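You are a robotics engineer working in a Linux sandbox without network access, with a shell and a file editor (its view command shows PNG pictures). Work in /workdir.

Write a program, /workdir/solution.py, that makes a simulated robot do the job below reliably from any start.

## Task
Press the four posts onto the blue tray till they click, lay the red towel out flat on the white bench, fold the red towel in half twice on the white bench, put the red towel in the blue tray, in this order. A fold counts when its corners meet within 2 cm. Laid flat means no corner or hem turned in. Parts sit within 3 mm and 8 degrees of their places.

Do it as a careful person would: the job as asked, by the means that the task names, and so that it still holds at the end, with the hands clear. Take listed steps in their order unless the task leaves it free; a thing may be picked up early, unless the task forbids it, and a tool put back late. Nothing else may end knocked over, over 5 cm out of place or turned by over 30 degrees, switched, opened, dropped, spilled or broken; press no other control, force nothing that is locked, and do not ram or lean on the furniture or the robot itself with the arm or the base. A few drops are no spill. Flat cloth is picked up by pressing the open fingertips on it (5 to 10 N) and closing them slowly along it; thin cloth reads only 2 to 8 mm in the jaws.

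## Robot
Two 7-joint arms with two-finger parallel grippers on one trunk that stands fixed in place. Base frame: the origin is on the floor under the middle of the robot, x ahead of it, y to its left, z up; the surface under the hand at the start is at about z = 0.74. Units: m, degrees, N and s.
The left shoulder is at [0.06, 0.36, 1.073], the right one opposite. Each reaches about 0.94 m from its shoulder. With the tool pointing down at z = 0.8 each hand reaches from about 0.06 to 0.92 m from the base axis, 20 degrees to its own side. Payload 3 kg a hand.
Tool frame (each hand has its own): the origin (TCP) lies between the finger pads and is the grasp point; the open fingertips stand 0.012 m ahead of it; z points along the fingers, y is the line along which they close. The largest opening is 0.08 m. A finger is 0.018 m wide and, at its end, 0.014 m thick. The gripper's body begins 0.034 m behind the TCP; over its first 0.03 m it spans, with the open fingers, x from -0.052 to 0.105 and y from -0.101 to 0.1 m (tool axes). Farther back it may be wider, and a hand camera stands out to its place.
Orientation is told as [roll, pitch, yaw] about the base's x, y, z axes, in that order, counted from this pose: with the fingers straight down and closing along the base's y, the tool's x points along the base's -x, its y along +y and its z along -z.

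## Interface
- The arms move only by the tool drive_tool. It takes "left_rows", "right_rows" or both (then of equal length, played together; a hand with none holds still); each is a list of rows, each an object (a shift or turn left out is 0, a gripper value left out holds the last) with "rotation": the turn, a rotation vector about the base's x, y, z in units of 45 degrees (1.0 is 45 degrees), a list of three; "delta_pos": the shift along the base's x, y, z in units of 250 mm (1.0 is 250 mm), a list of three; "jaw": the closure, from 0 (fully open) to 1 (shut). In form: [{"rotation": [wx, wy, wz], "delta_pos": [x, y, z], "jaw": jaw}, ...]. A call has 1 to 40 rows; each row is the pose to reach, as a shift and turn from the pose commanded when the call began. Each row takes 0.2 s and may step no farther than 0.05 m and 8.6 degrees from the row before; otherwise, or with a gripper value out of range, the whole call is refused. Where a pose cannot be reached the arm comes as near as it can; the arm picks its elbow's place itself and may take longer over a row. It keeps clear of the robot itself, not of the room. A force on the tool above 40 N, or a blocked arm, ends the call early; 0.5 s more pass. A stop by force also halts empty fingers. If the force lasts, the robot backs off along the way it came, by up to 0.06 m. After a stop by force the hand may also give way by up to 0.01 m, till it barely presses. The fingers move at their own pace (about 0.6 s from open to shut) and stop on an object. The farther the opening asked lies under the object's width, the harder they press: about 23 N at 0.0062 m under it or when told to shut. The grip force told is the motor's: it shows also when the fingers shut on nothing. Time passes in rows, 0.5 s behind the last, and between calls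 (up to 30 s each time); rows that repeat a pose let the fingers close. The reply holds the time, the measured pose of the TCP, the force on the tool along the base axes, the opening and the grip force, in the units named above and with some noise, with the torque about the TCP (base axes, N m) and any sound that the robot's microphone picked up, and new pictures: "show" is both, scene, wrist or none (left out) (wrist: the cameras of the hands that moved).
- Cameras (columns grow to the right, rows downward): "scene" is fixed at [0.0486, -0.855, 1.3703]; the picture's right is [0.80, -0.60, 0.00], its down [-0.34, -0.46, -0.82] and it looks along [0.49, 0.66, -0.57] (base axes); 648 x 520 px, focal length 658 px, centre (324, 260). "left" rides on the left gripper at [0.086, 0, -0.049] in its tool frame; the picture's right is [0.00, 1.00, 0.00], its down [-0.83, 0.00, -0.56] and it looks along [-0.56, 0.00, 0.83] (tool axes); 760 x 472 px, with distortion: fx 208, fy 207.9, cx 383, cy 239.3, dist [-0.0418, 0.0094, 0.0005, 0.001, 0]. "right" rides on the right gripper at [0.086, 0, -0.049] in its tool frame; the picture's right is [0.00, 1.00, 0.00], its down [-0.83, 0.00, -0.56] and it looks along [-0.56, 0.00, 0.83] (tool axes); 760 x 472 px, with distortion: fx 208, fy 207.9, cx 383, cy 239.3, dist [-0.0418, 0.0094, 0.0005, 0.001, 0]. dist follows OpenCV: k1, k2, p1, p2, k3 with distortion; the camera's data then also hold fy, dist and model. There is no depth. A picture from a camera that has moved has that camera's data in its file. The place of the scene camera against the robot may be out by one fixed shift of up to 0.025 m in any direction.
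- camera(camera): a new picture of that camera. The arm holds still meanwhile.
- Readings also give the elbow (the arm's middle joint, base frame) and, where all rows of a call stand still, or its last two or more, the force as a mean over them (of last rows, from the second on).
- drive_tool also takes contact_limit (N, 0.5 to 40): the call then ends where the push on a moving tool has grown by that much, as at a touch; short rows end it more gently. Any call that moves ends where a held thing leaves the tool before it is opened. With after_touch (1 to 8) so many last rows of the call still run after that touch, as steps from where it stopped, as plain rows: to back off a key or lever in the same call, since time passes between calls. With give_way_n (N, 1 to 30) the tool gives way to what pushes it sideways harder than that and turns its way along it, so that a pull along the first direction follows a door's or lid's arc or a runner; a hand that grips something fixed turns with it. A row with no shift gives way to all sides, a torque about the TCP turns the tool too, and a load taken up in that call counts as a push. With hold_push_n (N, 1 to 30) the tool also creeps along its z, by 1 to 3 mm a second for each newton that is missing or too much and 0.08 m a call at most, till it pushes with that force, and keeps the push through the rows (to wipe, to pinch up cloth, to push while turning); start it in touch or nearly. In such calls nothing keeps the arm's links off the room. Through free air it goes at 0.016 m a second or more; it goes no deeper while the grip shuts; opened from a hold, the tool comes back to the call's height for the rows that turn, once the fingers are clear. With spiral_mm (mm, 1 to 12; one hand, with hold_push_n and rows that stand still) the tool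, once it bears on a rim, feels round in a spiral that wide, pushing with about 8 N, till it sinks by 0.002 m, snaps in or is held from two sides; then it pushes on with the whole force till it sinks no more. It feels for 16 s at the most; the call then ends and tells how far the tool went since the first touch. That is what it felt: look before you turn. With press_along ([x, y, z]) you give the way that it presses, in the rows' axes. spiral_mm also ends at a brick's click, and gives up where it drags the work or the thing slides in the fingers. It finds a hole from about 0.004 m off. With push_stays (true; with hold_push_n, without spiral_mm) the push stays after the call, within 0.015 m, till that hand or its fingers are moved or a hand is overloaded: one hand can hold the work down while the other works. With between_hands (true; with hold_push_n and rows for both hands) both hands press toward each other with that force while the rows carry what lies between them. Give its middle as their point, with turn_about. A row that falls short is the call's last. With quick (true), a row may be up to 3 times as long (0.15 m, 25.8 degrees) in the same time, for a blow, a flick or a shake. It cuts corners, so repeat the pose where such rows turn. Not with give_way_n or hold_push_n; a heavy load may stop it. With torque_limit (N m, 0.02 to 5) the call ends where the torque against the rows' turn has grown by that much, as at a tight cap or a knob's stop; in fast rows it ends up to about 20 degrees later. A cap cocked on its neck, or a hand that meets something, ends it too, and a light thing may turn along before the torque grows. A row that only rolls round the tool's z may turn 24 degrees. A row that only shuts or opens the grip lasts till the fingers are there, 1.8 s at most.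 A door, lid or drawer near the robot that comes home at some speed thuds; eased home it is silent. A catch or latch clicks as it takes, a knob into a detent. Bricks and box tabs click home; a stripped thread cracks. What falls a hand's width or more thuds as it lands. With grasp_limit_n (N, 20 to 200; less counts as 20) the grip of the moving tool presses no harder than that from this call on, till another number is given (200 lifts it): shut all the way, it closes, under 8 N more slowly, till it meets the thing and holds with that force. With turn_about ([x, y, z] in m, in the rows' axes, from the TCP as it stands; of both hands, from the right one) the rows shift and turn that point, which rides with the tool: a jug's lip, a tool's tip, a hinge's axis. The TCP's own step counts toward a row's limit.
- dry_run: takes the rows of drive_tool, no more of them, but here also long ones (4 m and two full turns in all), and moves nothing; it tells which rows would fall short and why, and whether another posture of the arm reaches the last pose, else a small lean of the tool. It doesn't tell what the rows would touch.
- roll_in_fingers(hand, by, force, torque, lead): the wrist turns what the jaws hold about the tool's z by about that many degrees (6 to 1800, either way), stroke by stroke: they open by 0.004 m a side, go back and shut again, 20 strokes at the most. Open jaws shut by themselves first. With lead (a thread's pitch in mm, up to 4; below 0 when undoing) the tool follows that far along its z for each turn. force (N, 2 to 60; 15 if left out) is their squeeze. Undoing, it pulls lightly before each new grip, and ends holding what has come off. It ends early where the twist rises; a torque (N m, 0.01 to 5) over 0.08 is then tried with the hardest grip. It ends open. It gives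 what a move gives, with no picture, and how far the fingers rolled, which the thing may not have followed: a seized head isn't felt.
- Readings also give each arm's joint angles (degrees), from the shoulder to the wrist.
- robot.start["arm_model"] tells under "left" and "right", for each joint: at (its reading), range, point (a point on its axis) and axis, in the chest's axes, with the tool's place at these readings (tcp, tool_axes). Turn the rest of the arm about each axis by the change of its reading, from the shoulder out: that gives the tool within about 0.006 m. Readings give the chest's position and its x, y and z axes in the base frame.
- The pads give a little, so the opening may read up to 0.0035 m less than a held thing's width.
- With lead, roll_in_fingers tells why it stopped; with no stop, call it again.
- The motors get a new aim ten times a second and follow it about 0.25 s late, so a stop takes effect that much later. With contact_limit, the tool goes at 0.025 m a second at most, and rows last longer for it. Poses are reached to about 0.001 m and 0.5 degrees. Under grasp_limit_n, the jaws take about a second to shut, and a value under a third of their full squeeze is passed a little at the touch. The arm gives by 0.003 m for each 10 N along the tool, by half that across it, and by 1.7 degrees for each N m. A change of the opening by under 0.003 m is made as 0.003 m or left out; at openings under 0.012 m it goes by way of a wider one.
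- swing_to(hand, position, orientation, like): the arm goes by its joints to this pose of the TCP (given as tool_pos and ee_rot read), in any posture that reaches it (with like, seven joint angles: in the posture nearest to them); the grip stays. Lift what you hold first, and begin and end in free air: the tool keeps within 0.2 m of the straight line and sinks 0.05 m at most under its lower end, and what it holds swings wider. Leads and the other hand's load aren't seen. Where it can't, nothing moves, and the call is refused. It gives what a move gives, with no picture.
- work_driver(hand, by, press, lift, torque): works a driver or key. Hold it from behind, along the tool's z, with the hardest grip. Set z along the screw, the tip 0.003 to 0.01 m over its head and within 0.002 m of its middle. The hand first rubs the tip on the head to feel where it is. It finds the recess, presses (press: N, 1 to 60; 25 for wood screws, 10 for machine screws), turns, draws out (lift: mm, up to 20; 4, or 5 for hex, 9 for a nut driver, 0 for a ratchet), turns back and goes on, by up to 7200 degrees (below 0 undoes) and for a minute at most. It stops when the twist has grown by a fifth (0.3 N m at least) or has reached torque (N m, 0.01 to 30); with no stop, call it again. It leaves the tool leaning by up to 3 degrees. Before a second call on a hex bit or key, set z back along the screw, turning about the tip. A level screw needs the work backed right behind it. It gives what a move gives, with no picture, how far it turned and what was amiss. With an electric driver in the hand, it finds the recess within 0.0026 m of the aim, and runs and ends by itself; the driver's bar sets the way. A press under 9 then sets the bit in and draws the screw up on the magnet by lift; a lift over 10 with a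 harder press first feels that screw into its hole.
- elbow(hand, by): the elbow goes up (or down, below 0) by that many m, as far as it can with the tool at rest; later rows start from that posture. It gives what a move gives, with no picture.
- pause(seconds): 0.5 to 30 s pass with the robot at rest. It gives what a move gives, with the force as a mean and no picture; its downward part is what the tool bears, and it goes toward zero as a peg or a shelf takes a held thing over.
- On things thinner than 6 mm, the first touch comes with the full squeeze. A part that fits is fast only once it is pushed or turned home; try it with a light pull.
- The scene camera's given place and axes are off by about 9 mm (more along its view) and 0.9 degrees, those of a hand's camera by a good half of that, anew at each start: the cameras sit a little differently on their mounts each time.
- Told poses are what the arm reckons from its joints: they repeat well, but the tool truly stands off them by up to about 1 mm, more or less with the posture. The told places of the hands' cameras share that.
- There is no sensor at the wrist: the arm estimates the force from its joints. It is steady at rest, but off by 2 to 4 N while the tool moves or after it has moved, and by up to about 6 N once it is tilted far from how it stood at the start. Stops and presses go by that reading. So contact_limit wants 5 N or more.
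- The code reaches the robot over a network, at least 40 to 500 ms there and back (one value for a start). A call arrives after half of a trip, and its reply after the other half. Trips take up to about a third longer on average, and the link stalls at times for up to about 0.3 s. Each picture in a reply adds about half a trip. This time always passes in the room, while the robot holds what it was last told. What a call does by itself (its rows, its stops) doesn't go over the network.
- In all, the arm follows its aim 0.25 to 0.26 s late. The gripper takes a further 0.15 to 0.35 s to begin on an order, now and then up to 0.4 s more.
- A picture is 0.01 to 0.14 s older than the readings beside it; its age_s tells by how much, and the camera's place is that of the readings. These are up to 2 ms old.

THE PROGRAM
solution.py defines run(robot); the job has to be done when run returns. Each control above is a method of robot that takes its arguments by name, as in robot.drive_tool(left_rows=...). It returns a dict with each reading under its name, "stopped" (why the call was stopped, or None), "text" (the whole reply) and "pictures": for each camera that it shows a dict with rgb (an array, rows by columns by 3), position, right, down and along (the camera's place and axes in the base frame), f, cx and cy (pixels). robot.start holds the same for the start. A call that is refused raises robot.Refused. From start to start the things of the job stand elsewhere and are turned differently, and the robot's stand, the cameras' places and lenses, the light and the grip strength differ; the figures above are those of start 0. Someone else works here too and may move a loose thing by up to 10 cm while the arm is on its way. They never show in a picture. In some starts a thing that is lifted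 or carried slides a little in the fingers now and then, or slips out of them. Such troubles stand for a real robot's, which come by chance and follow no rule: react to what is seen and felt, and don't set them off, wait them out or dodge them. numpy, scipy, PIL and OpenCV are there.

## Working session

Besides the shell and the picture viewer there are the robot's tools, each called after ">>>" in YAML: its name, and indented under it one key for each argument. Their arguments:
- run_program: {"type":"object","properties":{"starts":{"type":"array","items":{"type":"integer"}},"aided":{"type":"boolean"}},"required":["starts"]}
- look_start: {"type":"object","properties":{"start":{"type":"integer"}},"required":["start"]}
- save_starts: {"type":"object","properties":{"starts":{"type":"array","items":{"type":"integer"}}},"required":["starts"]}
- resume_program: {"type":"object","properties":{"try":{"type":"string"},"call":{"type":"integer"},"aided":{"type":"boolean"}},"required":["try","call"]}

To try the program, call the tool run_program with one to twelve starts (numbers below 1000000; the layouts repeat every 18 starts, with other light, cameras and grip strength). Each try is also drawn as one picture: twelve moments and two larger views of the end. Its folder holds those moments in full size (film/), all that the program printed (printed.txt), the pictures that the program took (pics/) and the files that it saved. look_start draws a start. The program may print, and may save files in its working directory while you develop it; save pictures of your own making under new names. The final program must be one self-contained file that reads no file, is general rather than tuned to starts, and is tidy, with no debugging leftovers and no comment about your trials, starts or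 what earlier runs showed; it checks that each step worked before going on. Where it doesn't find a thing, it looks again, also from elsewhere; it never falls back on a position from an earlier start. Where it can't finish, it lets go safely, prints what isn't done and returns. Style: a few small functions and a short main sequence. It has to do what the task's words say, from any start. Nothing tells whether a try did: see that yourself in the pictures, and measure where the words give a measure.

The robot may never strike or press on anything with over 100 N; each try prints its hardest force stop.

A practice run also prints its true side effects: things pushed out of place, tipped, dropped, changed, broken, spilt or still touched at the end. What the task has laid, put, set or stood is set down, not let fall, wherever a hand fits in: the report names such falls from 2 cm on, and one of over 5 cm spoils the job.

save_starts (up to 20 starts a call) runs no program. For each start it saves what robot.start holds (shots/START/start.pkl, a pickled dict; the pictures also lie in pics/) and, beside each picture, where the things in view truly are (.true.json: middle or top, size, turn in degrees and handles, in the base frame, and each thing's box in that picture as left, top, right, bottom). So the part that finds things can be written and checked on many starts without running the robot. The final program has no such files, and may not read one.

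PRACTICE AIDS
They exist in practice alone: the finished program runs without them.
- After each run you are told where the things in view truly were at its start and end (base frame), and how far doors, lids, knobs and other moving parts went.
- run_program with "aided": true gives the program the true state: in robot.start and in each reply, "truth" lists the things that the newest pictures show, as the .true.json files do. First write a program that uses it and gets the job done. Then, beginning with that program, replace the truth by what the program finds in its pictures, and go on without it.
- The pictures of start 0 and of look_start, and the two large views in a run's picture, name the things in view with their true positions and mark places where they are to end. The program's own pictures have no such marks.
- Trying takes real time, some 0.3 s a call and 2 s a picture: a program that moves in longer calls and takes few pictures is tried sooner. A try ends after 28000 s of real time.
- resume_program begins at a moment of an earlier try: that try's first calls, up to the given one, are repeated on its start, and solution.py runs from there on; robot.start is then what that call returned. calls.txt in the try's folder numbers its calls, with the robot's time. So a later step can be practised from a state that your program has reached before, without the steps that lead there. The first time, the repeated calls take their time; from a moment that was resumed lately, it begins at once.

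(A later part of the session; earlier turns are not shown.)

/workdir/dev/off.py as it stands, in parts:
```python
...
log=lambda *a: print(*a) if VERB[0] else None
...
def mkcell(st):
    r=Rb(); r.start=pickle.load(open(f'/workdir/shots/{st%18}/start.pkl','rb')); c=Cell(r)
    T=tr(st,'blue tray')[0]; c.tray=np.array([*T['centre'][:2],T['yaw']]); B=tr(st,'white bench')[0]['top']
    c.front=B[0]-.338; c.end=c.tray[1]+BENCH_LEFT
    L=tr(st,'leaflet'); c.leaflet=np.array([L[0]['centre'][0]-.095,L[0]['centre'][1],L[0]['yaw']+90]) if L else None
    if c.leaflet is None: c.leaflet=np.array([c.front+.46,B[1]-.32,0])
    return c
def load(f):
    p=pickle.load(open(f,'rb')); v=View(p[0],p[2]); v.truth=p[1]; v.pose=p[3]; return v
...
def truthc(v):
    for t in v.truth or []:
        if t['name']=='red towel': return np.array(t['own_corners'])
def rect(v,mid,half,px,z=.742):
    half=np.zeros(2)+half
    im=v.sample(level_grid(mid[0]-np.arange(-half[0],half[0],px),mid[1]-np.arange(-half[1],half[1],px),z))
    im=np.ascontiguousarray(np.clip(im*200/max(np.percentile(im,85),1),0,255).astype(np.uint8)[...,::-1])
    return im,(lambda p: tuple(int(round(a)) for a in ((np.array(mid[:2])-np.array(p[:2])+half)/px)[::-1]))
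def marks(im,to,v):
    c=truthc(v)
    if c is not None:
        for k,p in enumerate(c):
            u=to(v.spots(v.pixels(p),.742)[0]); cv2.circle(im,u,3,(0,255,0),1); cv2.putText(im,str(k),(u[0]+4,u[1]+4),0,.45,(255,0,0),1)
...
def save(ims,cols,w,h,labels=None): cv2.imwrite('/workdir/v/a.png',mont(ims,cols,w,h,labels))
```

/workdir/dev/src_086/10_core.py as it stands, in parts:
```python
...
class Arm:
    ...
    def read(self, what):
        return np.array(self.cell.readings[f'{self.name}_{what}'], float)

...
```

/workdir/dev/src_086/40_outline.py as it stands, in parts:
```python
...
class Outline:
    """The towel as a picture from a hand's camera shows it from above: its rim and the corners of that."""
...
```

```bash
cd /workdir; cat > dev/tE3.py <<'EOF'
exec(open('/workdir/dev/off.py').read())
import re,ast
def trl(l): m=re.search(r'(\[\[.*\]\]) (\S+)',l); return np.array(ast.literal_eval(m.group(1)))
rows=[]
for d in sorted(glob.glob('/workdir/runs/08[456]_*')):
    L=open(d+'/log.txt').read().split('\n')
    for i,l in enumerate(L):
        if 'STAGE fold1' not in l or 'seen' not in ''.join(L[i-4:i]): continue
        k=[j for j,x in enumerate(L[:i]) if 'TOWEL taken' in x][-1]; kp=[j for j,x in enumerate(L[:k]) if 'TOWEL seen' in x][-1]
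        if 'Crease' not in L[k+1]: continue
        pre,c=trl(L[kp]),trl([x for x in L[:i] if 'TOWEL seen' in x][-1])
        e=[int(1000*np.linalg.norm((c[a]-c[b])[:2])) for a,b in((0,3),(1,2))]
        R=lambda x:(lambda m:((1000*np.array(ast.literal_eval(m.group(1)))).round().astype(int),round(float(m.group(2)),3),(1000*np.array(ast.literal_eval(m.group(3)))).round().astype(int)))(re.search(r'RECT (\[.*?\]) (\S+) (\[.*\])',x))
        n=int([x for x in L[:kp] if ' kept ' in x][-1].split()[2]); n2=int([x for x in L[:i] if ' kept ' in x][-1].split()[2])
        rows.append((max(e),d.split('/')[-1],e,'flat',*R([x for x in L[:k] if 'RECT' in x][-1]),'z',(1000*(pre[:,2]-.74)).round().astype(int),'half',*R([x for x in L[:i] if 'RECT' in x][-1]),n,n2))
rows.sort(key=lambda r:r[0])
for r in rows: print(*r)
ims=[];lab=[]
for r in [x for x in rows if x[1][-2:] in('72','80','88','66')]:
  for n in r[-2:]:
    v=load(glob.glob('/workdir/runs/%s/p%03d_*'%(r[1],n))[0]); c=truthc(v); cell=mkcell(int(r[1].split('start')[1])); T=Outline(cell,v)
    im,to=rect(v,T.middle,.31 if n==r[-2] else .24,.0012 if n==r[-2] else .0009); marks(im,to,v); ims.append(im); lab.append(r[1][-2:])
save(ims[::2]+ims[1::2],4,400,400,lab[::2]*2)
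EOF
python3 dev/tE3.py
```

```text
2 086_start73 [1, 2] flat [351 502 342 509] 0.999 [1 6 4 2] z [ 8 15  6  1] half [250 353 260 348] 1.005 [0 0 4 2] 44 49
5 085_start61 [5, 5] flat [350 508 352 492] 0.992 [3 0 6 5] z [1 1 1 4] half [248 354 252 351] 0.999 [1 3 4 0] 31 36
5 086_start89 [4, 5] flat [342 508 351 492] 0.991 [0 0 3 2] z [1 1 4 8] half [259 360 257 353] 1.039 [2 1 5 0] 34 39
6 084_start1 [6, 4] flat [351 496 340 508] 0.994 [0 4 0 9] z [7 5 9 1] half [247 353 252 347] 1.011 [0 0 2 0] 1 6
6 085_start64 [6, 4] flat [350 495 352 508] 1.002 [2 3 0 4] z [15  1  1 11] half [248 357 257 352] 1.013 [0 2 9 1] 35 41
6 085_start67 [6, 5] flat [353 504 343 498] 1.007 [6 1 9 0] z [4 2 2 1] half [252 360 246 354] 1.011 [0 4 1 4] 46 52
9 085_start54 [5, 9] flat [342 512 347 489] 0.986 [0 8 4 5] z [13  1 13  2] half [258 358 261 352] 1.054 [1 4 6 0] 36 42
10 085_start69 [5, 10] flat [351 498 352 503] 1.002 [1 0 0 0] z [ 3 13  1  5] half [261 356 259 358] 1.063 [0 0 0 2] 54 60
12 085_start68 [5, 12] flat [355 493 344 502] 1.0 [0 2 0 1] z [ 1 18  8  1] half [251 363 254 351] 1.029 [0 0 4 0] 116 122
12 086_start79 [12, 6] flat [356 490 340 501] 0.988 [3 1 0 0] z [8 4 9 1] half [249 365 256 348] 1.016 [5 2 5 1] 45 50
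13 085_start68 [13, 3] flat [312 501 355 510] 0.986 [1 2 3 4] z [1 1 1 1] half [255 359 247 351] 1.015 [1 7 1 3] 72 77
16 086_start77 [16, 4] flat [353 499 354 506] 1.007 [6 1 2 0] z [4 1 6 1] half [259 358 264 350] 1.047 [0 1 0 1] 46 52
16 086_start83 [16, 6] flat [348 494 345 511] 0.998 [4 6 0 5] z [10  2  8  1] half [250 365 254 350] 1.015 [6 2 0 2] 65 70
20 085_start66 [15, 20] flat [353 500 352 500] 1.013 [3 0 5 4] z [ 1 13  4  1] half [256 353 262 364] 1.055 [8 0 2 1] 42 48
23 086_start72 [23, 8] flat [354 497 342 499] 1.003 [5 1 6 1] z [10  1  2 19] half [249 357 249 352] 1.012 [0 3 0 1] 48 54
26 086_start80 [26, 15] flat [354 494 349 506] 1.001 [3 4 1 4] z [11  9  8 12] half [251 371 254 346] 1.026 [ 0  4 10  1] 45 50
33 085_start60 [33, 13] flat [329 508 322 510] 0.948 [5 3 0 2] z [13  1  1 19] half [266 339 259 351] 1.033 [ 1 11  0  5] 93 98
52 086_start88 [23, 52] flat [350 509 352 511] 1.025 [3 9 4 1] z [ 8 24  9  1] half [251 364 254 353] 1.027 [0 3 9 0] 52 57
```

View /workdir/v/a.png

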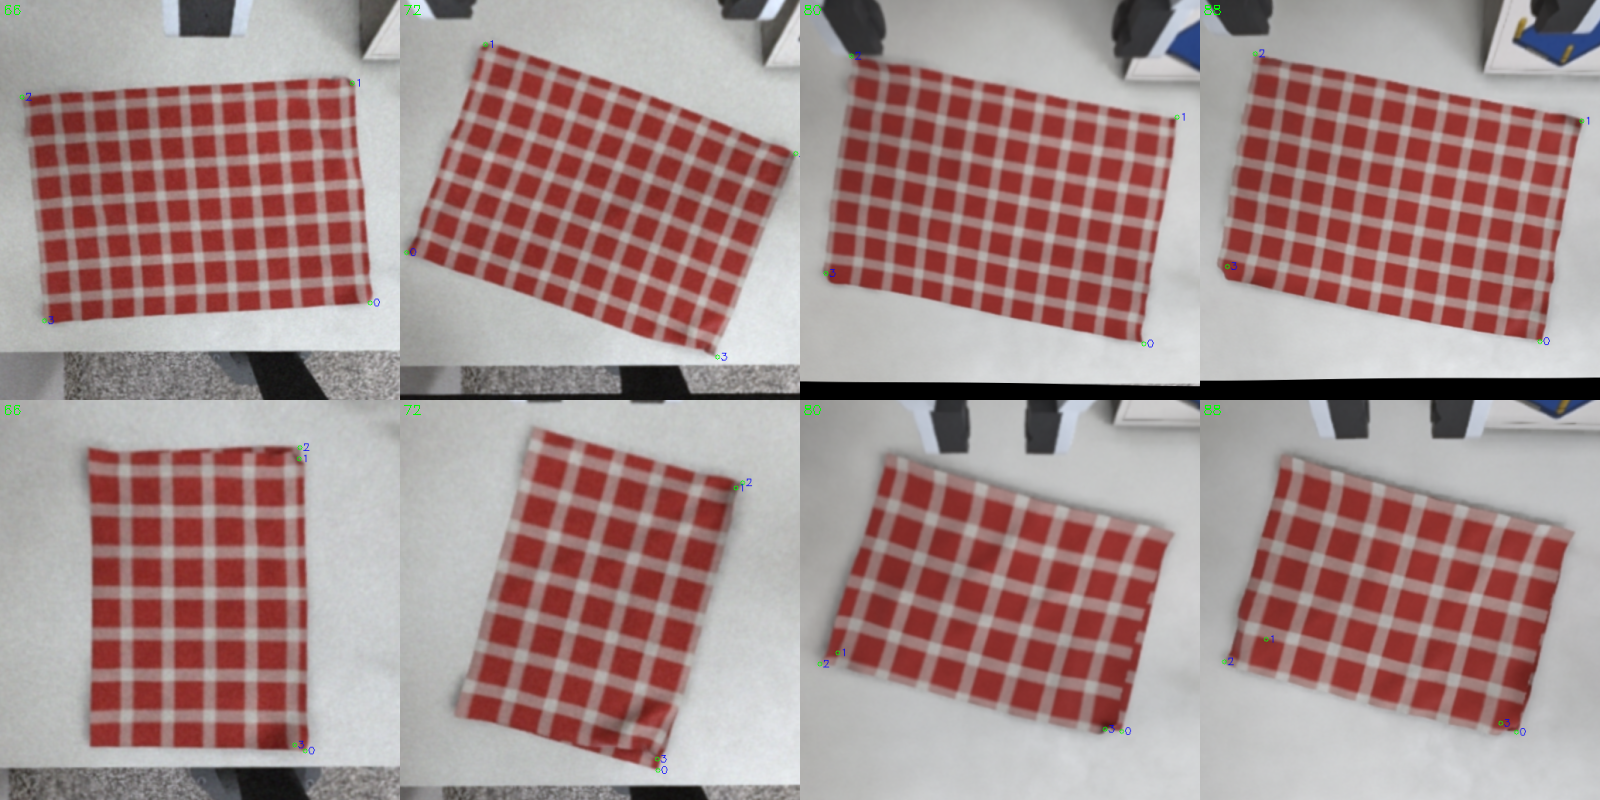

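```bash
cd /workdir; wc -l src/*; cat src/70_fold.py
```

```text
   378 src/10_core.py
     7 src/15_dev.py
   266 src/20_vision.py
   227 src/30_posts.py
   104 src/40_outline.py
   261 src/50_cloth.py
   232 src/60_towel.py
   245 src/70_fold.py
    81 src/80_tray.py
    51 src/90_main.py
  1852 total
# ---------------------------------------------------------------- sliding and folding

def axis_near(towel, lie):
    """The direction of the towel's long axis that is nearest to one believed."""
    return lie + wrap(2 * (box_round(towel.rim)[3] - lie)) / 2


def slide(cell, start, goal, turn):
    """Press the open fingertips on the towel's middle, and shift and turn it. Tells what part of that one hand could do."""
    height = floor_at(cell, start) - BENCH + .004
    for part in (1, .5, .25):
        choices = []
        for arm in (cell.left, cell.right):
            lines = [[leaning(arm, start + along * (goal - start), height, yaw + along * turn) for along in np.linspace(0, part, 4)]
                     for yaw in range(0, 360, 30)]
            ways = [[above(line[0]), *line, above(line[-1])] for line in lines]
            choices += [(cost, arm, ways) for cost, _, _ in arm.plan(ways, swing=False, alone=True, count=1)]
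        for _, arm, ways in sorted(choices, key=lambda choice: choice[0]):
            arm.other.park()
            way = arm.swing(ways)
            if way is not None:
                arm.move([raised(way[1], .03), raised(way[1], .004)], speed=.12, opening=MAX_OPENING)
                push = {**pressing([arm], 5), 'press_along': [0, 0, -1]}
                arm.set_jaws([MAX_OPENING] * 8, **push)
                arm.move(raised(way[2:-1], arm.pose[2] - way[1, 2]), speed=.06, **push)
                arm.move([raised(arm.pose, .03), above(arm.pose)], speed=.12)
                log('SLID', arm.name, part, start, goal, turn)  # DEV
                return part
    raise Unfinished('the towel lies out of reach')


def shift_towel(cell, towel, lie, goal, turn):
    """Slide the towel, whose long axis points along lie, toward a place, turning it. Returns its outline and lie then.
    A single layer would wrinkle ahead of the fingers, so it is pulled by its leading edge and not turned."""
    middle, length, _, _ = box_round(towel.rim)
    lead = np.zeros(2)
    if length > .45:
        turn, lead = 0, unit(goal - middle) / np.abs(unit(goal - middle) @ spin(lie) / (TOWEL[::-1] / 2 - .03)).max()
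    part = slide(cell, middle + lead, goal + lead, 1.05 * turn)
    towel = look_at_towel(cell, middle + part * (goal - middle), .2 + .4 * length)
    return towel, axis_near(towel, lie + part * turn)


class CreaseHold(Hold):
    """A hold on both ends of the crease that is to be made. Hung from these, the open towel folds by its own weight."""
    skews = (0,)
    pinch = Pinch((-.016, 0), (-.016, 0), .04, [(turn, tilt, abs(tilt) / 40) for turn in (0, 180) for tilt in (0, -12, 12, -24)])
    steps = [(.365, .275), (.265, .235), (.165, .17), (.085, .1), (.035, .05), (.01, .02), (0, .006)]  # a row each

    def __init__(self, cell, places, facing, towel, corners):
        super().__init__(cell, places, facing)
        self.towel, self.tips = towel, np.array([corner.tip for corner in corners])

    @property
    def crease(self):
        return self.stations[-1, 3]

    def aim(self, arm, skew=0):
        """The pose at which a hand meets the midline, found by the stripes; None if the towel has been moved.
        The half that lands underneath falls a little short, and is given that much more."""
        side, planned, facing = self.corners[arm], self.plans[arm][2][1], self.start[3]
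        seen, inward = Outline(self.cell, arm.look(), side.tip), -heading(side.outward)
        ends = sorted(self.tips, key=lambda tip: tip @ inward)[:2]
        log('AIM ends', arm.name, np.array([seen.off_rim(spot) for spot in (side.tip, *ends)]))  # DEV
        if max(map(seen.off_rim, (side.tip, *ends))) > .028:
            return None
        stripe = np.copysign(STRIPE / 2, self.towel.stripe_near(self.start[:2], facing, .3))
        astray = seen.stripe_near(side.tip + .025 * inward + stripe * heading(facing), facing, .05)
        log('ASTRAY', arm.name, astray)  # DEV
        beside = seen.rim[np.linalg.norm(seen.rim - side.tip, axis=1) < .04]
        spot = side.tip + (np.median((beside - side.tip) @ inward) - self.pinch.open[0]) * inward
        return np.array([*(spot + (astray - .002) * heading(facing)), *planned[2:]])

    def fold(self):
        """Hang the towel up, let it come to rest and draw it out briskly. Tells whether it stayed in the hands."""
        self.hang()
        self.cell.call('pause', seconds=1)
        towel_truth(self.cell, 'hung')  # DEV
        held = self.follow(self.stations[7:], .74, quick=True)
        self.tip_over(.003)
        lift_off(self.cell, self.grips)
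        return held


def hold_by_crease(cell, towel, corners):
    """The best hold on the middles of the open towel's long sides; or None."""
    sides = [Corner((a.tip + b.tip) / 2, bearing(b.tip - a.tip) - 90, 0, 1) for a, b in (corners[1:3], [corners[3], corners[0]])]
    options = []
    for (across, shared), side in itertools.product(both_hands(cell, [(middle, CreaseHold.pinch) for middle in sides]), (90, -90)):
        hold = CreaseHold(cell, shared, across + side, towel, corners)
        for final in np.arange(-15, 200, 15):
            if abs(final - across) < 100:
                cost, end = handiest_end(hold, final + side, HALF, hold.steps)
                cost += 5 * heading(final)[1] ** 2 + heading(final + side)[1] + ((final - 90) / 90) ** 2
                options.append((cost, end, hold.steps, hold))
    return best_hold(options, 30)


class EndHold(Hold):
    """A hold on an end's two corners, to lift it till half of the towel hangs and carry it over to the other end.
    The hands pull the towel back by so much as they lift it. Closed is the way that an earlier crease faces:
    the open corner is then taken first."""

    def __init__(self, cell, pair, size, pull, closed):
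        facing, half = bearing(pair[1].tip - pair[0].tip) + 90, size[1] / 2 - FLAP
        places = list(zip((cell.right, cell.left), sorted(scoops(pair), key=lambda place: place[0].tip @ heading(50))))
        if closed is not None:
            places.sort(key=lambda place: place[1][0].tip @ heading(closed))
        super().__init__(cell, dict(places), facing)
        steps = [(0, half + .03), (half + .03) * heading(60), (half, .07), (1.43 * half, .004 if size is TOWEL else .008)]
        self.stations = np.array([self.start + [0, 0, .03, 0],
                                  *(self.start + [*((ahead - pull) * heading(facing)), height, 0] for ahead, height in steps)])
        self.middle = self.stations[-1, :2] + (FLAP - size[1] / 4) * heading(facing)
        self.bend = self.start[:2] + np.array([(.05 - pull, part * size[0]) for part in (-.5, 0, .5)]) @ spin(facing).T
        self.closed, self.crease, self.together = closed, facing + 180, closed is None

    def meet_corners(self):
        """The poses in which the hands are to come down, by the corners that their cameras show below.
        A closed side stands up from the bench, and so tells wrongly how far aside it lies."""
        station, ahead, aside = self.stations[-1], {}, []
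        turn = spin(station[3])
        for arm, grip in self.grips.items():
            spot, slant = carried(arm, grip, self.start, [station])[0][:2], wrap(self.corners[arm].outward - station[3])
            expected = spot + turn @ (spin(slant) @ self.pinches[arm].shut * [1, -1] - [.009, 0])
            below = Outline(self.cell, arm.look(), spot).corner_near(expected, station[3] + slant / 3, .09)
            log('BELOW', arm.name, below and below.tip, below and (below.tip - expected) @ turn, below and below.blunt)  # DEV
            if below:
                ahead[arm], shift = (below.tip - expected) @ turn
                if self.closed is None or heading(self.corners[arm].outward) @ heading(self.closed) < 0:
                    aside.append(shift)
        shifts = {arm: turn @ [ahead.get(arm, sum(ahead.values())), np.mean(aside or [0])] for arm in self.grips}
        return {arm: carried(arm, grip, self.start, [station + [*shifts[arm], 0, 0]])[0] for arm, grip in self.grips.items()}

    def fold(self):
        """Bring the held end down on the other one. Tells whether it stayed in the hands."""
        ahead = np.r_[heading(self.start[3]), 0, 0, 0]
        self.follow(self.stations[:2], .14)
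        held = self.follow(self.stations[2:-1], .14)
        ends = self.meet_corners()
        towel_truth(self.cell, 'near')  # DEV
        self.cell.drive({arm: [raised(end - .02 * ahead, .025), end] for arm, end in ends.items()}, speed=.1, ease=3)
        scene(self.cell, 'landed')  # DEV
        self.unroll(taut=self.closed is None)
        return held


def room_for(cell, spots):
    """How far spots stay on the free part of the bench."""
    return np.min([cell.beside_tray(spots) - .015, cell.before_leaflet(spots, BENCH) - .005, spots[..., 0] - cell.front], axis=(0, -1))


def hold_by_end(cell, pairs, size, closed, pulls=(0, .05, .1, .15, .2)):
    """The best hold on one of some ends; or None. Pulling the towel back may bring its other end into better reach."""
    holds = [(EndHold(cell, pair, size, pull, closed), pull) for pair in pairs for pull in pulls]
    fitting = [(hold.cost + 5 * pull, hold) for hold, pull in holds if room_for(cell, hold.bend) > 0 and hold.plan(hold.stations)]
    return min(fitting, key=lambda option: option[0], default=(0, None))[1]


def places_for_fold(cell, towel, size, ends, lies, grips):
    """Free places (middle, turn, corners) for the towel, the nearest and handiest first.
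    The hands are to hold its long sides at the grips, which are parts of its length ahead of its middle."""
    places = []
    for x, y, lie in itertools.product(np.arange(.14, .33, .02), np.arange(.3, .65, .03), lies):
        middle = np.array([cell.front + x, cell.tray[1] + y])
        if room_for(cell, middle + (SQUARE * size[::-1]) @ spin(lie).T) > .012:
            hands = np.array([sorted(middle + (ahead * size[1] * heading(lie) + np.outer([-.5, .5], size[0] * heading(lie + 90))),
                                     key=lambda spot: spot @ heading(50)) for ahead in grips])
            turn = min((wrap(lie - end) for end in ends), key=abs)
            cost = strain(cell.right, hands[:, 0]).sum() + strain(cell.left, hands[:, 1]).sum() + abs(turn) / 60
            corners = [Corner(tip, 0, 0, 1) for tip in middle + (ROUND * size[::-1] / 2) @ spin(lie).T]
            places.append((cost + 4 * np.linalg.norm(middle - towel.middle), middle, turn, corners))
    return [place[1:] for place in sorted(places, key=lambda place: place[0])]


def place_for_crease(cell, towel, lie):
    """A place (middle, turn) from which the open towel can be taken by its crease; or None."""
    places = places_for_fold(cell, towel, TOWEL, [lie], [lie], [0])
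    nearest = sorted(places, key=lambda place: place[0] @ [1, 1])[:1]
    return next(((middle, turn) for middle, turn, corners in places[:1] + nearest if hold_by_crease(cell, towel, corners)), None)


def place_for_end(cell, towel, size, ends):
    """A place (middle, turn) in which the towel can be folded well from one of its ends; or None."""
    lies = ends if size is TOWEL else [*range(-100, 20, 10), *range(80, 200, 10)]
    for middle, turn, corners in places_for_fold(cell, towel, size, ends, lies, [.4, -.25])[:40]:
        hold = hold_by_end(cell, [corners[:2]], size, None, (0, .1))
        if hold and hold.cost < 2.2:
            return middle, turn
    return None


def stripe_by_hem(towel, size, way, closed):
    """How the top layer's stripes lie to the towel's end that faces a way, near its open corner."""
    corner = max(towel.as_rectangle(size, .04), key=lambda corner: corner.tip @ (heading(way) - heading(closed)))
    inward = corner.outward + 180 + np.copysign(45, wrap(way - corner.outward))
    return towel.stripe_near(corner.tip - .092 * heading(corner.outward), inward, .1)


def corners_meet(cell, hold, size, before, after):
    """Whether a fold has come out well: no layer stands out at a corner, nor does the top one end short."""
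    corners, short = after.as_rectangle(HALF if size is TOWEL else QUARTER, .03), 0
    if corners is None:
        return False
    if size is HALF:
        short = stripe_by_hem(after, QUARTER, hold.crease + 180, hold.closed) - stripe_by_hem(before, HALF, hold.crease, hold.closed)
    neat = max(corner.blunt for corner in corners) < .012 and (short + .015) % PLAID < .03
    log('NEAT', bool(neat), max(corner.blunt for corner in corners), (short + .015) % PLAID - .015)  # DEV
    if not neat and cell.time_left < 350:
        print('The corners of a fold may not quite meet, and there is no time to make it again.')
    return neat or cell.time_left < 350


def fold_towel(cell, towel, size, lie, ends=(0, 180)):
    """Fold the towel in half: an open one by its crease if the hands reach that, else by the end that its long axis points
    to (0) or by the other (180). Returns its outline and the way that the crease faces, or None."""
    for attempt in range(6):
        lie, corners = axis_near(towel, lie), towel.as_rectangle(size, .04)
        if corners is None:
            return None
        hold = hold_by_crease(cell, towel, corners) if size is TOWEL else None
        place = place_for_crease(cell, towel, lie) if size is TOWEL and not hold and not attempt else None
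        if not hold and not place:
            pairs = [max(corners[:2], corners[2:], key=lambda pair: pair[0].tip @ heading(lie + end)) for end in ends]
            hold = hold_by_end(cell, pairs, size, None if size is TOWEL else lie - 90)
            if not hold or attempt < 2 and hold.cost > 2.5:
                place = place_for_end(cell, towel, size, [lie + end for end in ends])
        if place:
            log('PLACE', place)  # DEV
            towel, lie = shift_towel(cell, towel, lie, *place)
            continue
        if hold is None:
            if size is TOWEL:
                lay_again(cell, towel, corners, [])
            return None
        if hold.take():
            towel_truth(cell, 'taken'); log('FOLD BY', type(hold).__name__)  # DEV
            held = hold.fold()
            for a in hold.grips: a.look()  # DEV
            towel_truth(cell, 'folded')  # DEV
            folded = look_at_towel(cell, hold.middle, .33)
            return (folded, hold.crease) if held and corners_meet(cell, hold, size, towel, folded) else None
        towel = look_at_towel(cell, towel.middle)
    return None
```

```bash
cd /workdir; cat src/60_towel.py src/80_tray.py src/90_main.py
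```

```text
# ---------------------------------------------------------------- the towel

HALF, QUARTER = TOWEL[::-1] * [.5, 1], TOWEL / 2
SQUARE = np.array(list(itertools.product(np.linspace(-.5, .5, 7), repeat=2)))
# The square's points that the hands may take next: of the open towel, and of one that is drawn out from a corner.
FLANKS, SPINE = [(0, 42), (42, 0), (6, 48), (48, 6)], [(3, 45), (45, 3)]


def look_at_towel(cell, spot, distance=.4):
    """The towel's whole outline: seen from over a spot, else from over the part in sight or from elsewhere."""
    others = [(cell.front + .27, cell.tray[1] + y) for y in (.45, .1, .7)]
    for _ in range(6):
        arm = cell.right if spot[1] < cell.tray[1] + .15 else cell.left
        arm.other.park()
        view = arm.look_at(spot, distance, tilts=(25, 15, 0, -15))
        towel = Outline(cell, view) if view else None
        if towel and towel.area > .01 and not towel.cut.any() and np.linalg.norm(towel.middle - spot) < .15:
            towel_truth(cell, 'seen')  # DEV
            return towel
        if towel and towel.area > .003:
            spot, distance = towel.middle, min(distance + .05, .5)
        elif others:
            spot = others.pop(0)
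    raise Unfinished('the towel was not found')


def strain(arm, spots, height=0):
    reach = np.hypot(np.linalg.norm(spots - arm.shoulder, axis=-1), max(height - .1, 0))
    return np.maximum((reach - .7) / .08, (.44 - reach) / .07).clip(0) ** 2


def placing(cell, facing, size, runs=(0,)):
    """Places for the middle of a towel with a size (depth, width) that faces a way, and what each costs in room and reach.
    It is to be free to run so far ahead."""
    middles = level_grid(cell.front + np.arange(.1, .45, .015), cell.tray[1] + np.arange(.2, .8, .015))[..., :2].reshape(-1, 2)
    rim = middles[:, None] + (SQUARE * size) @ spin(facing).T
    swept = [np.minimum(cell.beside_tray(spots) - .01, cell.before_leaflet(spots, BENCH + .05) - .02)
             for spots in (rim + run * heading(facing) for run in runs)]
    room = np.min([cell.beside_tray(rim) - .1, cell.before_leaflet(rim, BENCH) - .055, *swept,
                   3 * (rim[..., 0] - cell.front - .035), .5 * (cell.end - .2 - rim[..., 1])], axis=(0, 2))
    reach = [strain(cell.left, rim[:, a]) + strain(cell.right, rim[:, b]) for a, b in (FLANKS if size is TOWEL else SPINE)]
    return middles, (np.minimum(room, 0) / .025) ** 2 + np.min(reach, 0)


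def handiest_end(hold, facing, size, steps):
    """The cost of the best place at which a hold can lay the towel, facing a way, and the station there."""
    backs, heights = np.transpose(steps)
    middles, costs = placing(hold.cell, facing, size, (size[0] - .014 - backs.max(), (heights / 2 - backs).max()))
    ends, turn = middles + (size[0] / 2 - .014) * heading(facing), facing - hold.start[3]
    for arm, spot in hold.spots.items():
        hands = ends + spin(turn) @ (spot - hold.start[:2])
        costs += np.max([strain(arm, hands - back * heading(facing), height) for back, height in steps], 0) + strain(arm, spot)
    end = ends[costs.argmin()]
    return costs.min() + (turn / 120) ** 2 + np.linalg.norm(end - hold.start[:2]), np.array([*end, 0, facing])


def best_hold(options, tries=8):
    """Of options (cost, end, steps, hold), the hold that the arms can carry through at the least cost; or None."""
    best, least = None, np.inf
    for cost, end, steps, hold in sorted(options, key=lambda option: option[0])[:tries]:
        hold = copy.copy(hold)
        if cost + 1.5 < least and hold.plan(course(hold.start, end, steps)) and cost + hold.cost < least:
            best, least = hold, cost + hold.cost
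            hold.middle = end[:2] - (steps[0][1] - .05) / 2 * heading(end[3])
    return best


def both_hands(cell, places):
    """The ways to share two places (corner, pinch) between the hands: the bearing from the right hand to the left, and who takes which."""
    for right, left in (places, places[::-1]):
        across = 90 + wrap(bearing(left[0].tip - right[0].tip) - 90)
        if abs(across - 90) < 125:
            yield across, {cell.right: right, cell.left: left}


def spreading(cell, towel, places, depth, flip):
    """Options for taking two places, one in each hand, and laying the towel down; if asked, on its other face."""
    options, steps = [], trailing(depth)
    for across, shared in both_hands(cell, places):
        side = 90 if ((places[0][0].tip - towel.middle) @ heading(across + 90) > 0) != flip else -90
        hold = Hold(cell, shared, across + side)
        for final in (45, 60, 70, 80, 90, 100, 110):
            cost, end = handiest_end(hold, final + side, TOWEL, steps)
            options.append((cost + ((final - 95) / 20) ** 2 + ((across - 90) / 120) ** 2, end, steps, hold))
    return options


def hold_by_pair(cell, towel, tried):
    """A hold on two corners that seem to end a long hem or, failing that, on two that lie opposite; or None.
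    A layer that lies over the hem can fall open only if the towel is flipped."""
    ranked = []
    for pair in itertools.combinations(towel.corners, 2):
        poorer, better = sorted(pair, key=lambda corner: corner.merit)
        line = better.tip - poorer.tip
        span, merit, along = np.linalg.norm(line), poorer.merit + better.merit, towel.runs_along(poorer.tip, better.tip)
        repeats = sum(all(np.linalg.norm(spots - corner.tip, axis=1).min() < .05 for corner in pair) for spots in tried)
        square = any(20 < abs(wrap(corner.outward - bearing(way))) < 70 for corner, way in ((better, line), (poorer, -line)))
        if square and .43 < span < .54 and max(along, .25) + better.merit / 2 > .65:
            ranked.append((.5 * merit + 3 * along - 15 * abs(span - TOWEL[1]) - 1.5 * repeats, pair, along < .5 or repeats > 1))
        elif span > .5:
            ranked.append((.5 * merit + 5 * (span - .6) - .3 * repeats, pair, False))
    log('PAIRS', [(round(float(m), 2), np.round([c.tip for c in p], 2).tolist(), bool(f)) for m, p, f in ranked])  # DEV
    return first(best_hold(spreading(cell, towel, [(corner, ANY_PINCH) for corner in pair], TOWEL[0] - .014, flip))
                 for score, pair, flip in sorted(ranked, key=lambda item: -item[0])[:4] if score > -.4)


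def hold_by_one(cell, towel, tried):
    """A hold on the likeliest of the towel's own corners, or on any spot of its rim; or None."""
    spots = towel.rim[::len(towel.rim) // 8]
    corners = towel.corners + [Corner(spot, bearing(spot - towel.middle), 0, -1) for spot in spots]
    steps, size = trailing(.56), np.array([.58, .2])

    def promise(corner):
        repeats = sum(np.linalg.norm(spots - corner.tip, axis=1).min() < .04 for spots in tried)
        return corner.merit + np.linalg.norm(corner.tip - towel.middle) - .5 * repeats

    for corner in sorted(corners, key=promise, reverse=True):
        holds = [Hold(cell, {arm: (corner, ANY_PINCH)}, corner.outward) for arm in (cell.left, cell.right)]
        hold = best_hold([(*handiest_end(hold, corner.outward + wrap(facing - corner.outward), size, steps), steps, hold)
                          for hold in holds for facing in (-105, -90, -75, 75, 90, 105)], 5)
        if hold:
            return hold
    return None


def lay_alone(hold, arm):
    """One hand has lost the towel: the other trails it along the bench. Tells where it lies then."""
    cell, yaw = hold.cell, arm.pose[3]
    arm.other.set_jaws([MAX_OPENING / 2])
    arm.other.park()
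    spots = [np.array([cell.front + .22, cell.tray[1] + y]) for y in (.35, .55, .75)]
    ways = np.array([[arm.pose, leaning(arm, a, height, yaw + turn), leaning(arm, b, .03, yaw + turn), leaning(arm, b, .003, yaw + turn)]
                     for a, b in itertools.permutations(spots, 2) for height in (.5, .35) for turn in (0, -45, 45)])
    costs = arm.rate(ways, np.tile(arm.read('joint angles'), (len(ways), 1)), .02)
    costs -= 6 * np.linalg.norm((ways[:, 2] - ways[:, 1])[:, :3], axis=1)
    log('ALONE', arm.name, costs.min(), ways[costs.argmin()])  # DEV
    if np.isinf(costs.min()):
        hold.grips = {arm: hold.grips[arm]}
        hold.lay()
    else:
        arm.move(ways[costs.argmin(), 1:], ease=5)
    hold.let_go([arm], press=False)
    return spots[1]


def lay_out(cell, towel, tried):
    """Hang the towel up and lay it down more open. Hung by one corner it shows the opposite one; hung by these, the others."""
    hold = hold_by_pair(cell, towel, tried) or hold_by_one(cell, towel, tried)
    if hold is None:
        raise Unfinished('the towel lies out of reach')
    if not hold.take():
        tried.append(np.array([*hold.spots.values()]))
        return towel.middle
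    if hold.hang() and len(hold.grips) == 2:
        hold.stretch()
    holding = [arm for arm in hold.grips if hold.holds(arm)]
    if 0 < len(holding) < len(hold.grips):
        return lay_alone(hold, holding[0])
    if hold.lay():
        tried.append(np.array([arm.pose[:2] for arm in hold.grips]))
    hold.let_go(hold.grips)
    return hold.middle


def turn_over(cell, towel, corners):
    """Lay the open towel down on its other face, which brings what was tucked under to the top. Tells where it lies then."""
    options = [(cost + 40 * (pair[0].blunt + pair[1].blunt), *rest) for pair in (corners[1:3], [corners[3], corners[0]])
               for cost, *rest in spreading(cell, towel, scoops(pair), TOWEL[0] - FLAP, True)]
    hold = best_hold(options, 14)
    if hold is None or not hold.take():
        return None
    hold.hang()
    hold.lay()
    hold.unroll(taut=True)
    return hold.middle


def lay_again(cell, towel, corners, tried, flip=True):
    """Lay the open towel down anew: on its other face if that is asked and can be done. Tells where it lies then."""
    spot = turn_over(cell, towel, corners) if flip else None
    return lay_out(cell, towel, tried) if spot is None else spot


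def wipe(cell, corner):
    """Stroke a corner outward, from behind whatever of it may lie turned in."""
    start = (-max(.036 + 1.6 * corner.blunt, .06), 0)
    pinch = Pinch(start, start, MAX_OPENING, [(turn, tilt, abs(tilt) / 25) for turn in (-90, 90) for tilt in (0, -15, 15)])
    holds = [Hold(cell, {arm: (corner, pinch)}, corner.outward) for arm in (cell.left, cell.right)]
    end = holds[0].start + [*(MAX_OPENING / 2 * heading(corner.outward)), .003, 0]
    hold = min((hold for hold in holds if hold.plan([end])), key=lambda hold: hold.cost, default=None)
    if hold and hold.hover():
        arm, = hold.plans
        pose = hold.aim(arm)
        if pose is not None:
            stroke(cell, {arm: pose}, corner.outward)
            lift_off(cell, [arm])
            arm.look()  # DEV


def faults(towel, corners, slack):
    """The corners that are turned in, or that end a side which is too short."""
    tips = np.array([corner.tip for corner in corners])
    short = np.tile(TOWEL, 2) - np.linalg.norm(np.roll(tips, -1, 0) - tips, axis=1) > 1.5 * slack
    return [corner for k, corner in enumerate(corners) if corner.blunt > slack or short[k] or short[k - 1]]


def spread_towel(cell, spot):
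    """Lay the towel out flat, with no corner or hem turned in."""
    tried, mends = [], 0
    while cell.time_left > 0:
        towel = look_at_towel(cell, spot)
        corners = towel.as_rectangle(TOWEL, .055)
        if corners is None:
            spot = lay_out(cell, towel, tried)
            continue
        if towel.rim[:, 0].min() < cell.front + .008:
            goal = box_round(towel.rim)[0] + [cell.front + .03 - min(corner.tip[0] for corner in corners), 0]
            spot = shift_towel(cell, towel, box_round(towel.rim)[3], goal, 0)[0].middle
            continue
        faulty, spot = faults(towel, corners, .009 if mends < 4 else .0125), towel.middle
        log('FAULTS', mends, len(faulty))  # DEV
        if not faulty:
            return towel
        mends += 1
        if mends % 2:
            for corner in faulty:
                wipe(cell, corner)
        else:
            spot = lay_again(cell, towel, corners, tried, flip=mends % 4 > 0)
    raise Unfinished('the towel could not be laid flat')


# ---------------------------------------------------------------- into the tray

# The folded towel is drawn in between two posts by its heart, the corner where both creases meet. Its side is 1 if the
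# short edge then trails on the left and -1 if on the right. The heart's ways through a long and a short side of the tray
# are given as (inside the rim, toward that side, height).
WAYS_IN = [np.array([(-.03, 0, .012), (-.005, 0, .03), (.07, -.02, .03), (.11, -.02, .022), (.18, .02, .022), (.22, .02, .03),
                     (.278, 0, .03), (.278, 0, .02)]),
           np.array([(-.03, -.055, .012), (-.005, -.055, .04), (.09, -.065, .04), (.15, -.068, .025), (.24, -.072, .022),
                     (.305, -.078, .022), (.305, -.078, .018)])]
TO_HEART, HEART_ANGLE = np.linalg.norm(QUARTER) / 2, bearing(QUARTER[::-1])
HEART_PINCH = Pinch((-.02, 0), (-.02, 0), .065, [(turn, tilt, tilt / 30) for turn in (0, 180) for tilt in (0, 15)])


def way_in(cell, side):
    """The cost of the best way into the tray, and the heart's stations along it."""
    options = []
    for quarter, skew in itertools.product(range(4), range(-15, 26, 5)):
        inward, (inside, aside, heights) = cell.tray[2] + 90 * quarter, WAYS_IN[quarter % 2].T
        aside = side * (aside + (inside - .1) * np.tan(np.radians(skew)) * (inside < (.25, .1)[quarter % 2]))
        spots = cell.tray[:2] + np.c_[inside - TRAY_HALF[quarter % 2], aside] @ spin(inward).T
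        facing = inward + side * skew
        rim = spots[0] - TO_HEART * heading(facing) + (SQUARE * QUARTER[::-1]) @ spin(facing + side * HEART_ANGLE).T
        room = min(cell.before_leaflet(rim, BENCH).min() - .015, (rim[:, 0].min() - cell.front + .03) / 2, 0)
        if heading(inward)[1] < -.3:
            cost = quarter % 2 + (skew / (20, 10)[quarter % 2]) ** 2 + (room / .012) ** 2
            options.append((cost, np.c_[spots, heights, np.full(len(spots), facing)]))
    return min(options, key=lambda option: option[0])


def bring_to_tray(cell, towel, lie, side):
    """Slide the folded towel till its heart points into the tray. Returns its outline and lie, and the way in."""
    for _ in range(6):
        locate_tray(cell)
        stations = way_in(cell, side)[1]
        goal, wanted = stations[0, :2] - TO_HEART * heading(stations[0, 3]), stations[0, 3] + side * HEART_ANGLE
        log('STAGING', box_round(towel.rim)[0] - goal, wrap(wanted - lie))  # DEV
        if np.linalg.norm(box_round(towel.rim)[0] - goal) < .02 and abs(wrap(wanted - lie)) < 7:
            return towel, lie, stations
        towel, lie = shift_towel(cell, towel, lie, goal, wrap(wanted - lie))
    raise Unfinished('the folded towel could not be brought to the tray')


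def draw_in(cell, towel, lie, side, stations):
    """Take the heart and draw the towel over the tray's rim. Tells whether the heart was taken."""
    corners, outward = towel.as_rectangle(QUARTER, .04), lie - side * 45
    if corners is None:
        raise Unfinished('the towel has come unfolded')
    heart = max(corners, key=lambda corner: corner.tip @ heading(outward))._replace(outward=outward)
    facing = stations[0, 3] + wrap(lie - side * HEART_ANGLE - stations[0, 3])
    holds = [Hold(cell, {arm: (heart, HEART_PINCH)}, facing) for arm in (cell.right, cell.left)]
    stations = np.array([holds[0].start + [0, 0, .012, 0], *(stations[1:] + [*(spin(outward) @ HEART_PINCH.shut), 0, 0])])
    hold = next((hold for hold in holds if hold.plan(stations)), None)
    if hold is None:
        raise Unfinished('the folded towel could not be drawn into the tray')
    if not hold.take():
        return False
    scene(cell, 'taken'); hold.follow(stations[:3], .08); scene(cell, 'gate'); hold.follow(stations[3:5], .08); scene(cell, 'half in'); stations = stations[5:]  # DEV
    hold.follow(stations, .08)
    scene(cell, 'in')  # DEV
    hold.let_go(hold.grips, press=False)
    return True


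def put_in_tray(cell, towel, lie, side):
    """Bring the folded towel to the tray, draw it in and square it up there."""
    for _ in range(3):
        towel, lie, stations = bring_to_tray(cell, towel, lie, side)
        drawn = draw_in(cell, towel, lie, side, stations)
        towel = look_at_towel(cell, cell.tray[:2] if drawn else towel.middle, .3)
        lie = axis_near(towel, lie)
        if cell.beside_tray(towel.middle) < 0:
            break
    for _ in range(4):
        log('INSIDE', cell.beside_tray(towel.rim).max(), wrap(2 * (cell.tray[2] + 90 - lie)) / 2)  # DEV
        if cell.beside_tray(towel.rim).max() < -.006:
            return
        if cell.beside_tray(towel.middle) < 0:
            towel, lie = shift_towel(cell, towel, lie, cell.tray[:2], wrap(2 * (cell.tray[2] + 90 - lie)) / 2)
    raise Unfinished('the towel does not lie wholly in the tray')


# ---------------------------------------------------------------- the job

def spread_and_fold(cell, spot):
    """Lay the towel flat and fold it twice, starting afresh if a fold goes wrong. Returns its outline, lie and side."""
    while cell.time_left > 0:
        towel = spread_towel(cell, spot)
        log('STAGE flat', cell.readings['time_s'])  # DEV
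        spot, folded = towel.middle, fold_towel(cell, towel, TOWEL, 90)
        log('STAGE fold1', bool(folded), cell.readings['time_s'])  # DEV
        if folded:
            towel, first_crease = folded
            costs = {side: way_in(cell, side)[0] for side in (1, -1)}
            ends = [90 + 90 * side for side in costs if costs[side] < min(costs.values()) + 1]
            folded = fold_towel(cell, towel, HALF, first_crease + 90, ends)
            log('STAGE fold2', bool(folded), cell.readings['time_s'])  # DEV
        if folded:
            towel, second_crease = folded
            side = 1 if abs(wrap(second_crease - first_crease + 90)) < 90 else -1
            return towel, axis_near(towel, second_crease + 90 * side), side
    raise Unfinished('the towel could not be folded')


def do_job(cell):
    survey(cell)
    fit_posts(cell)
    log('STAGE posts done', cell.readings['time_s'])  # DEV
    spot = cell.heap.data.mean(0) if cell.heap else np.array([cell.front + .27, cell.tray[1] + .45])
    cell.heap, cell.loose = None, []
    cell.left.park()
    cell.end = find_end(cell, cell.left.look())
    put_in_tray(cell, *spread_and_fold(cell, spot))
    log('STAGE done', cell.readings['time_s'])  # DEV


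def clear_hand(arm):
    """Set down whatever the hand still holds, and take it away from the work."""
    if arm.read('grip_force') > 5 and arm.read('grip_width') > .0007:
        arm.move([[*arm.pose[:2], PINCH_Z, *arm.pose[3:]]], contact_limit=8)
        arm.set_jaws([POST_OPENING] * 2)
        lift_off(arm.cell, [arm])
    arm.park()


def run(robot):
    cell = Cell(robot)
    for step, subject in ((do_job, cell), (clear_hand, cell.left), (clear_hand, cell.right)):
        try:
            step(subject)
        except (Unfinished, robot.Refused) as trouble:
            print('Not done:', trouble)
        except Exception: log(traceback.format_exc()); print('FAILED')  # DEV
```

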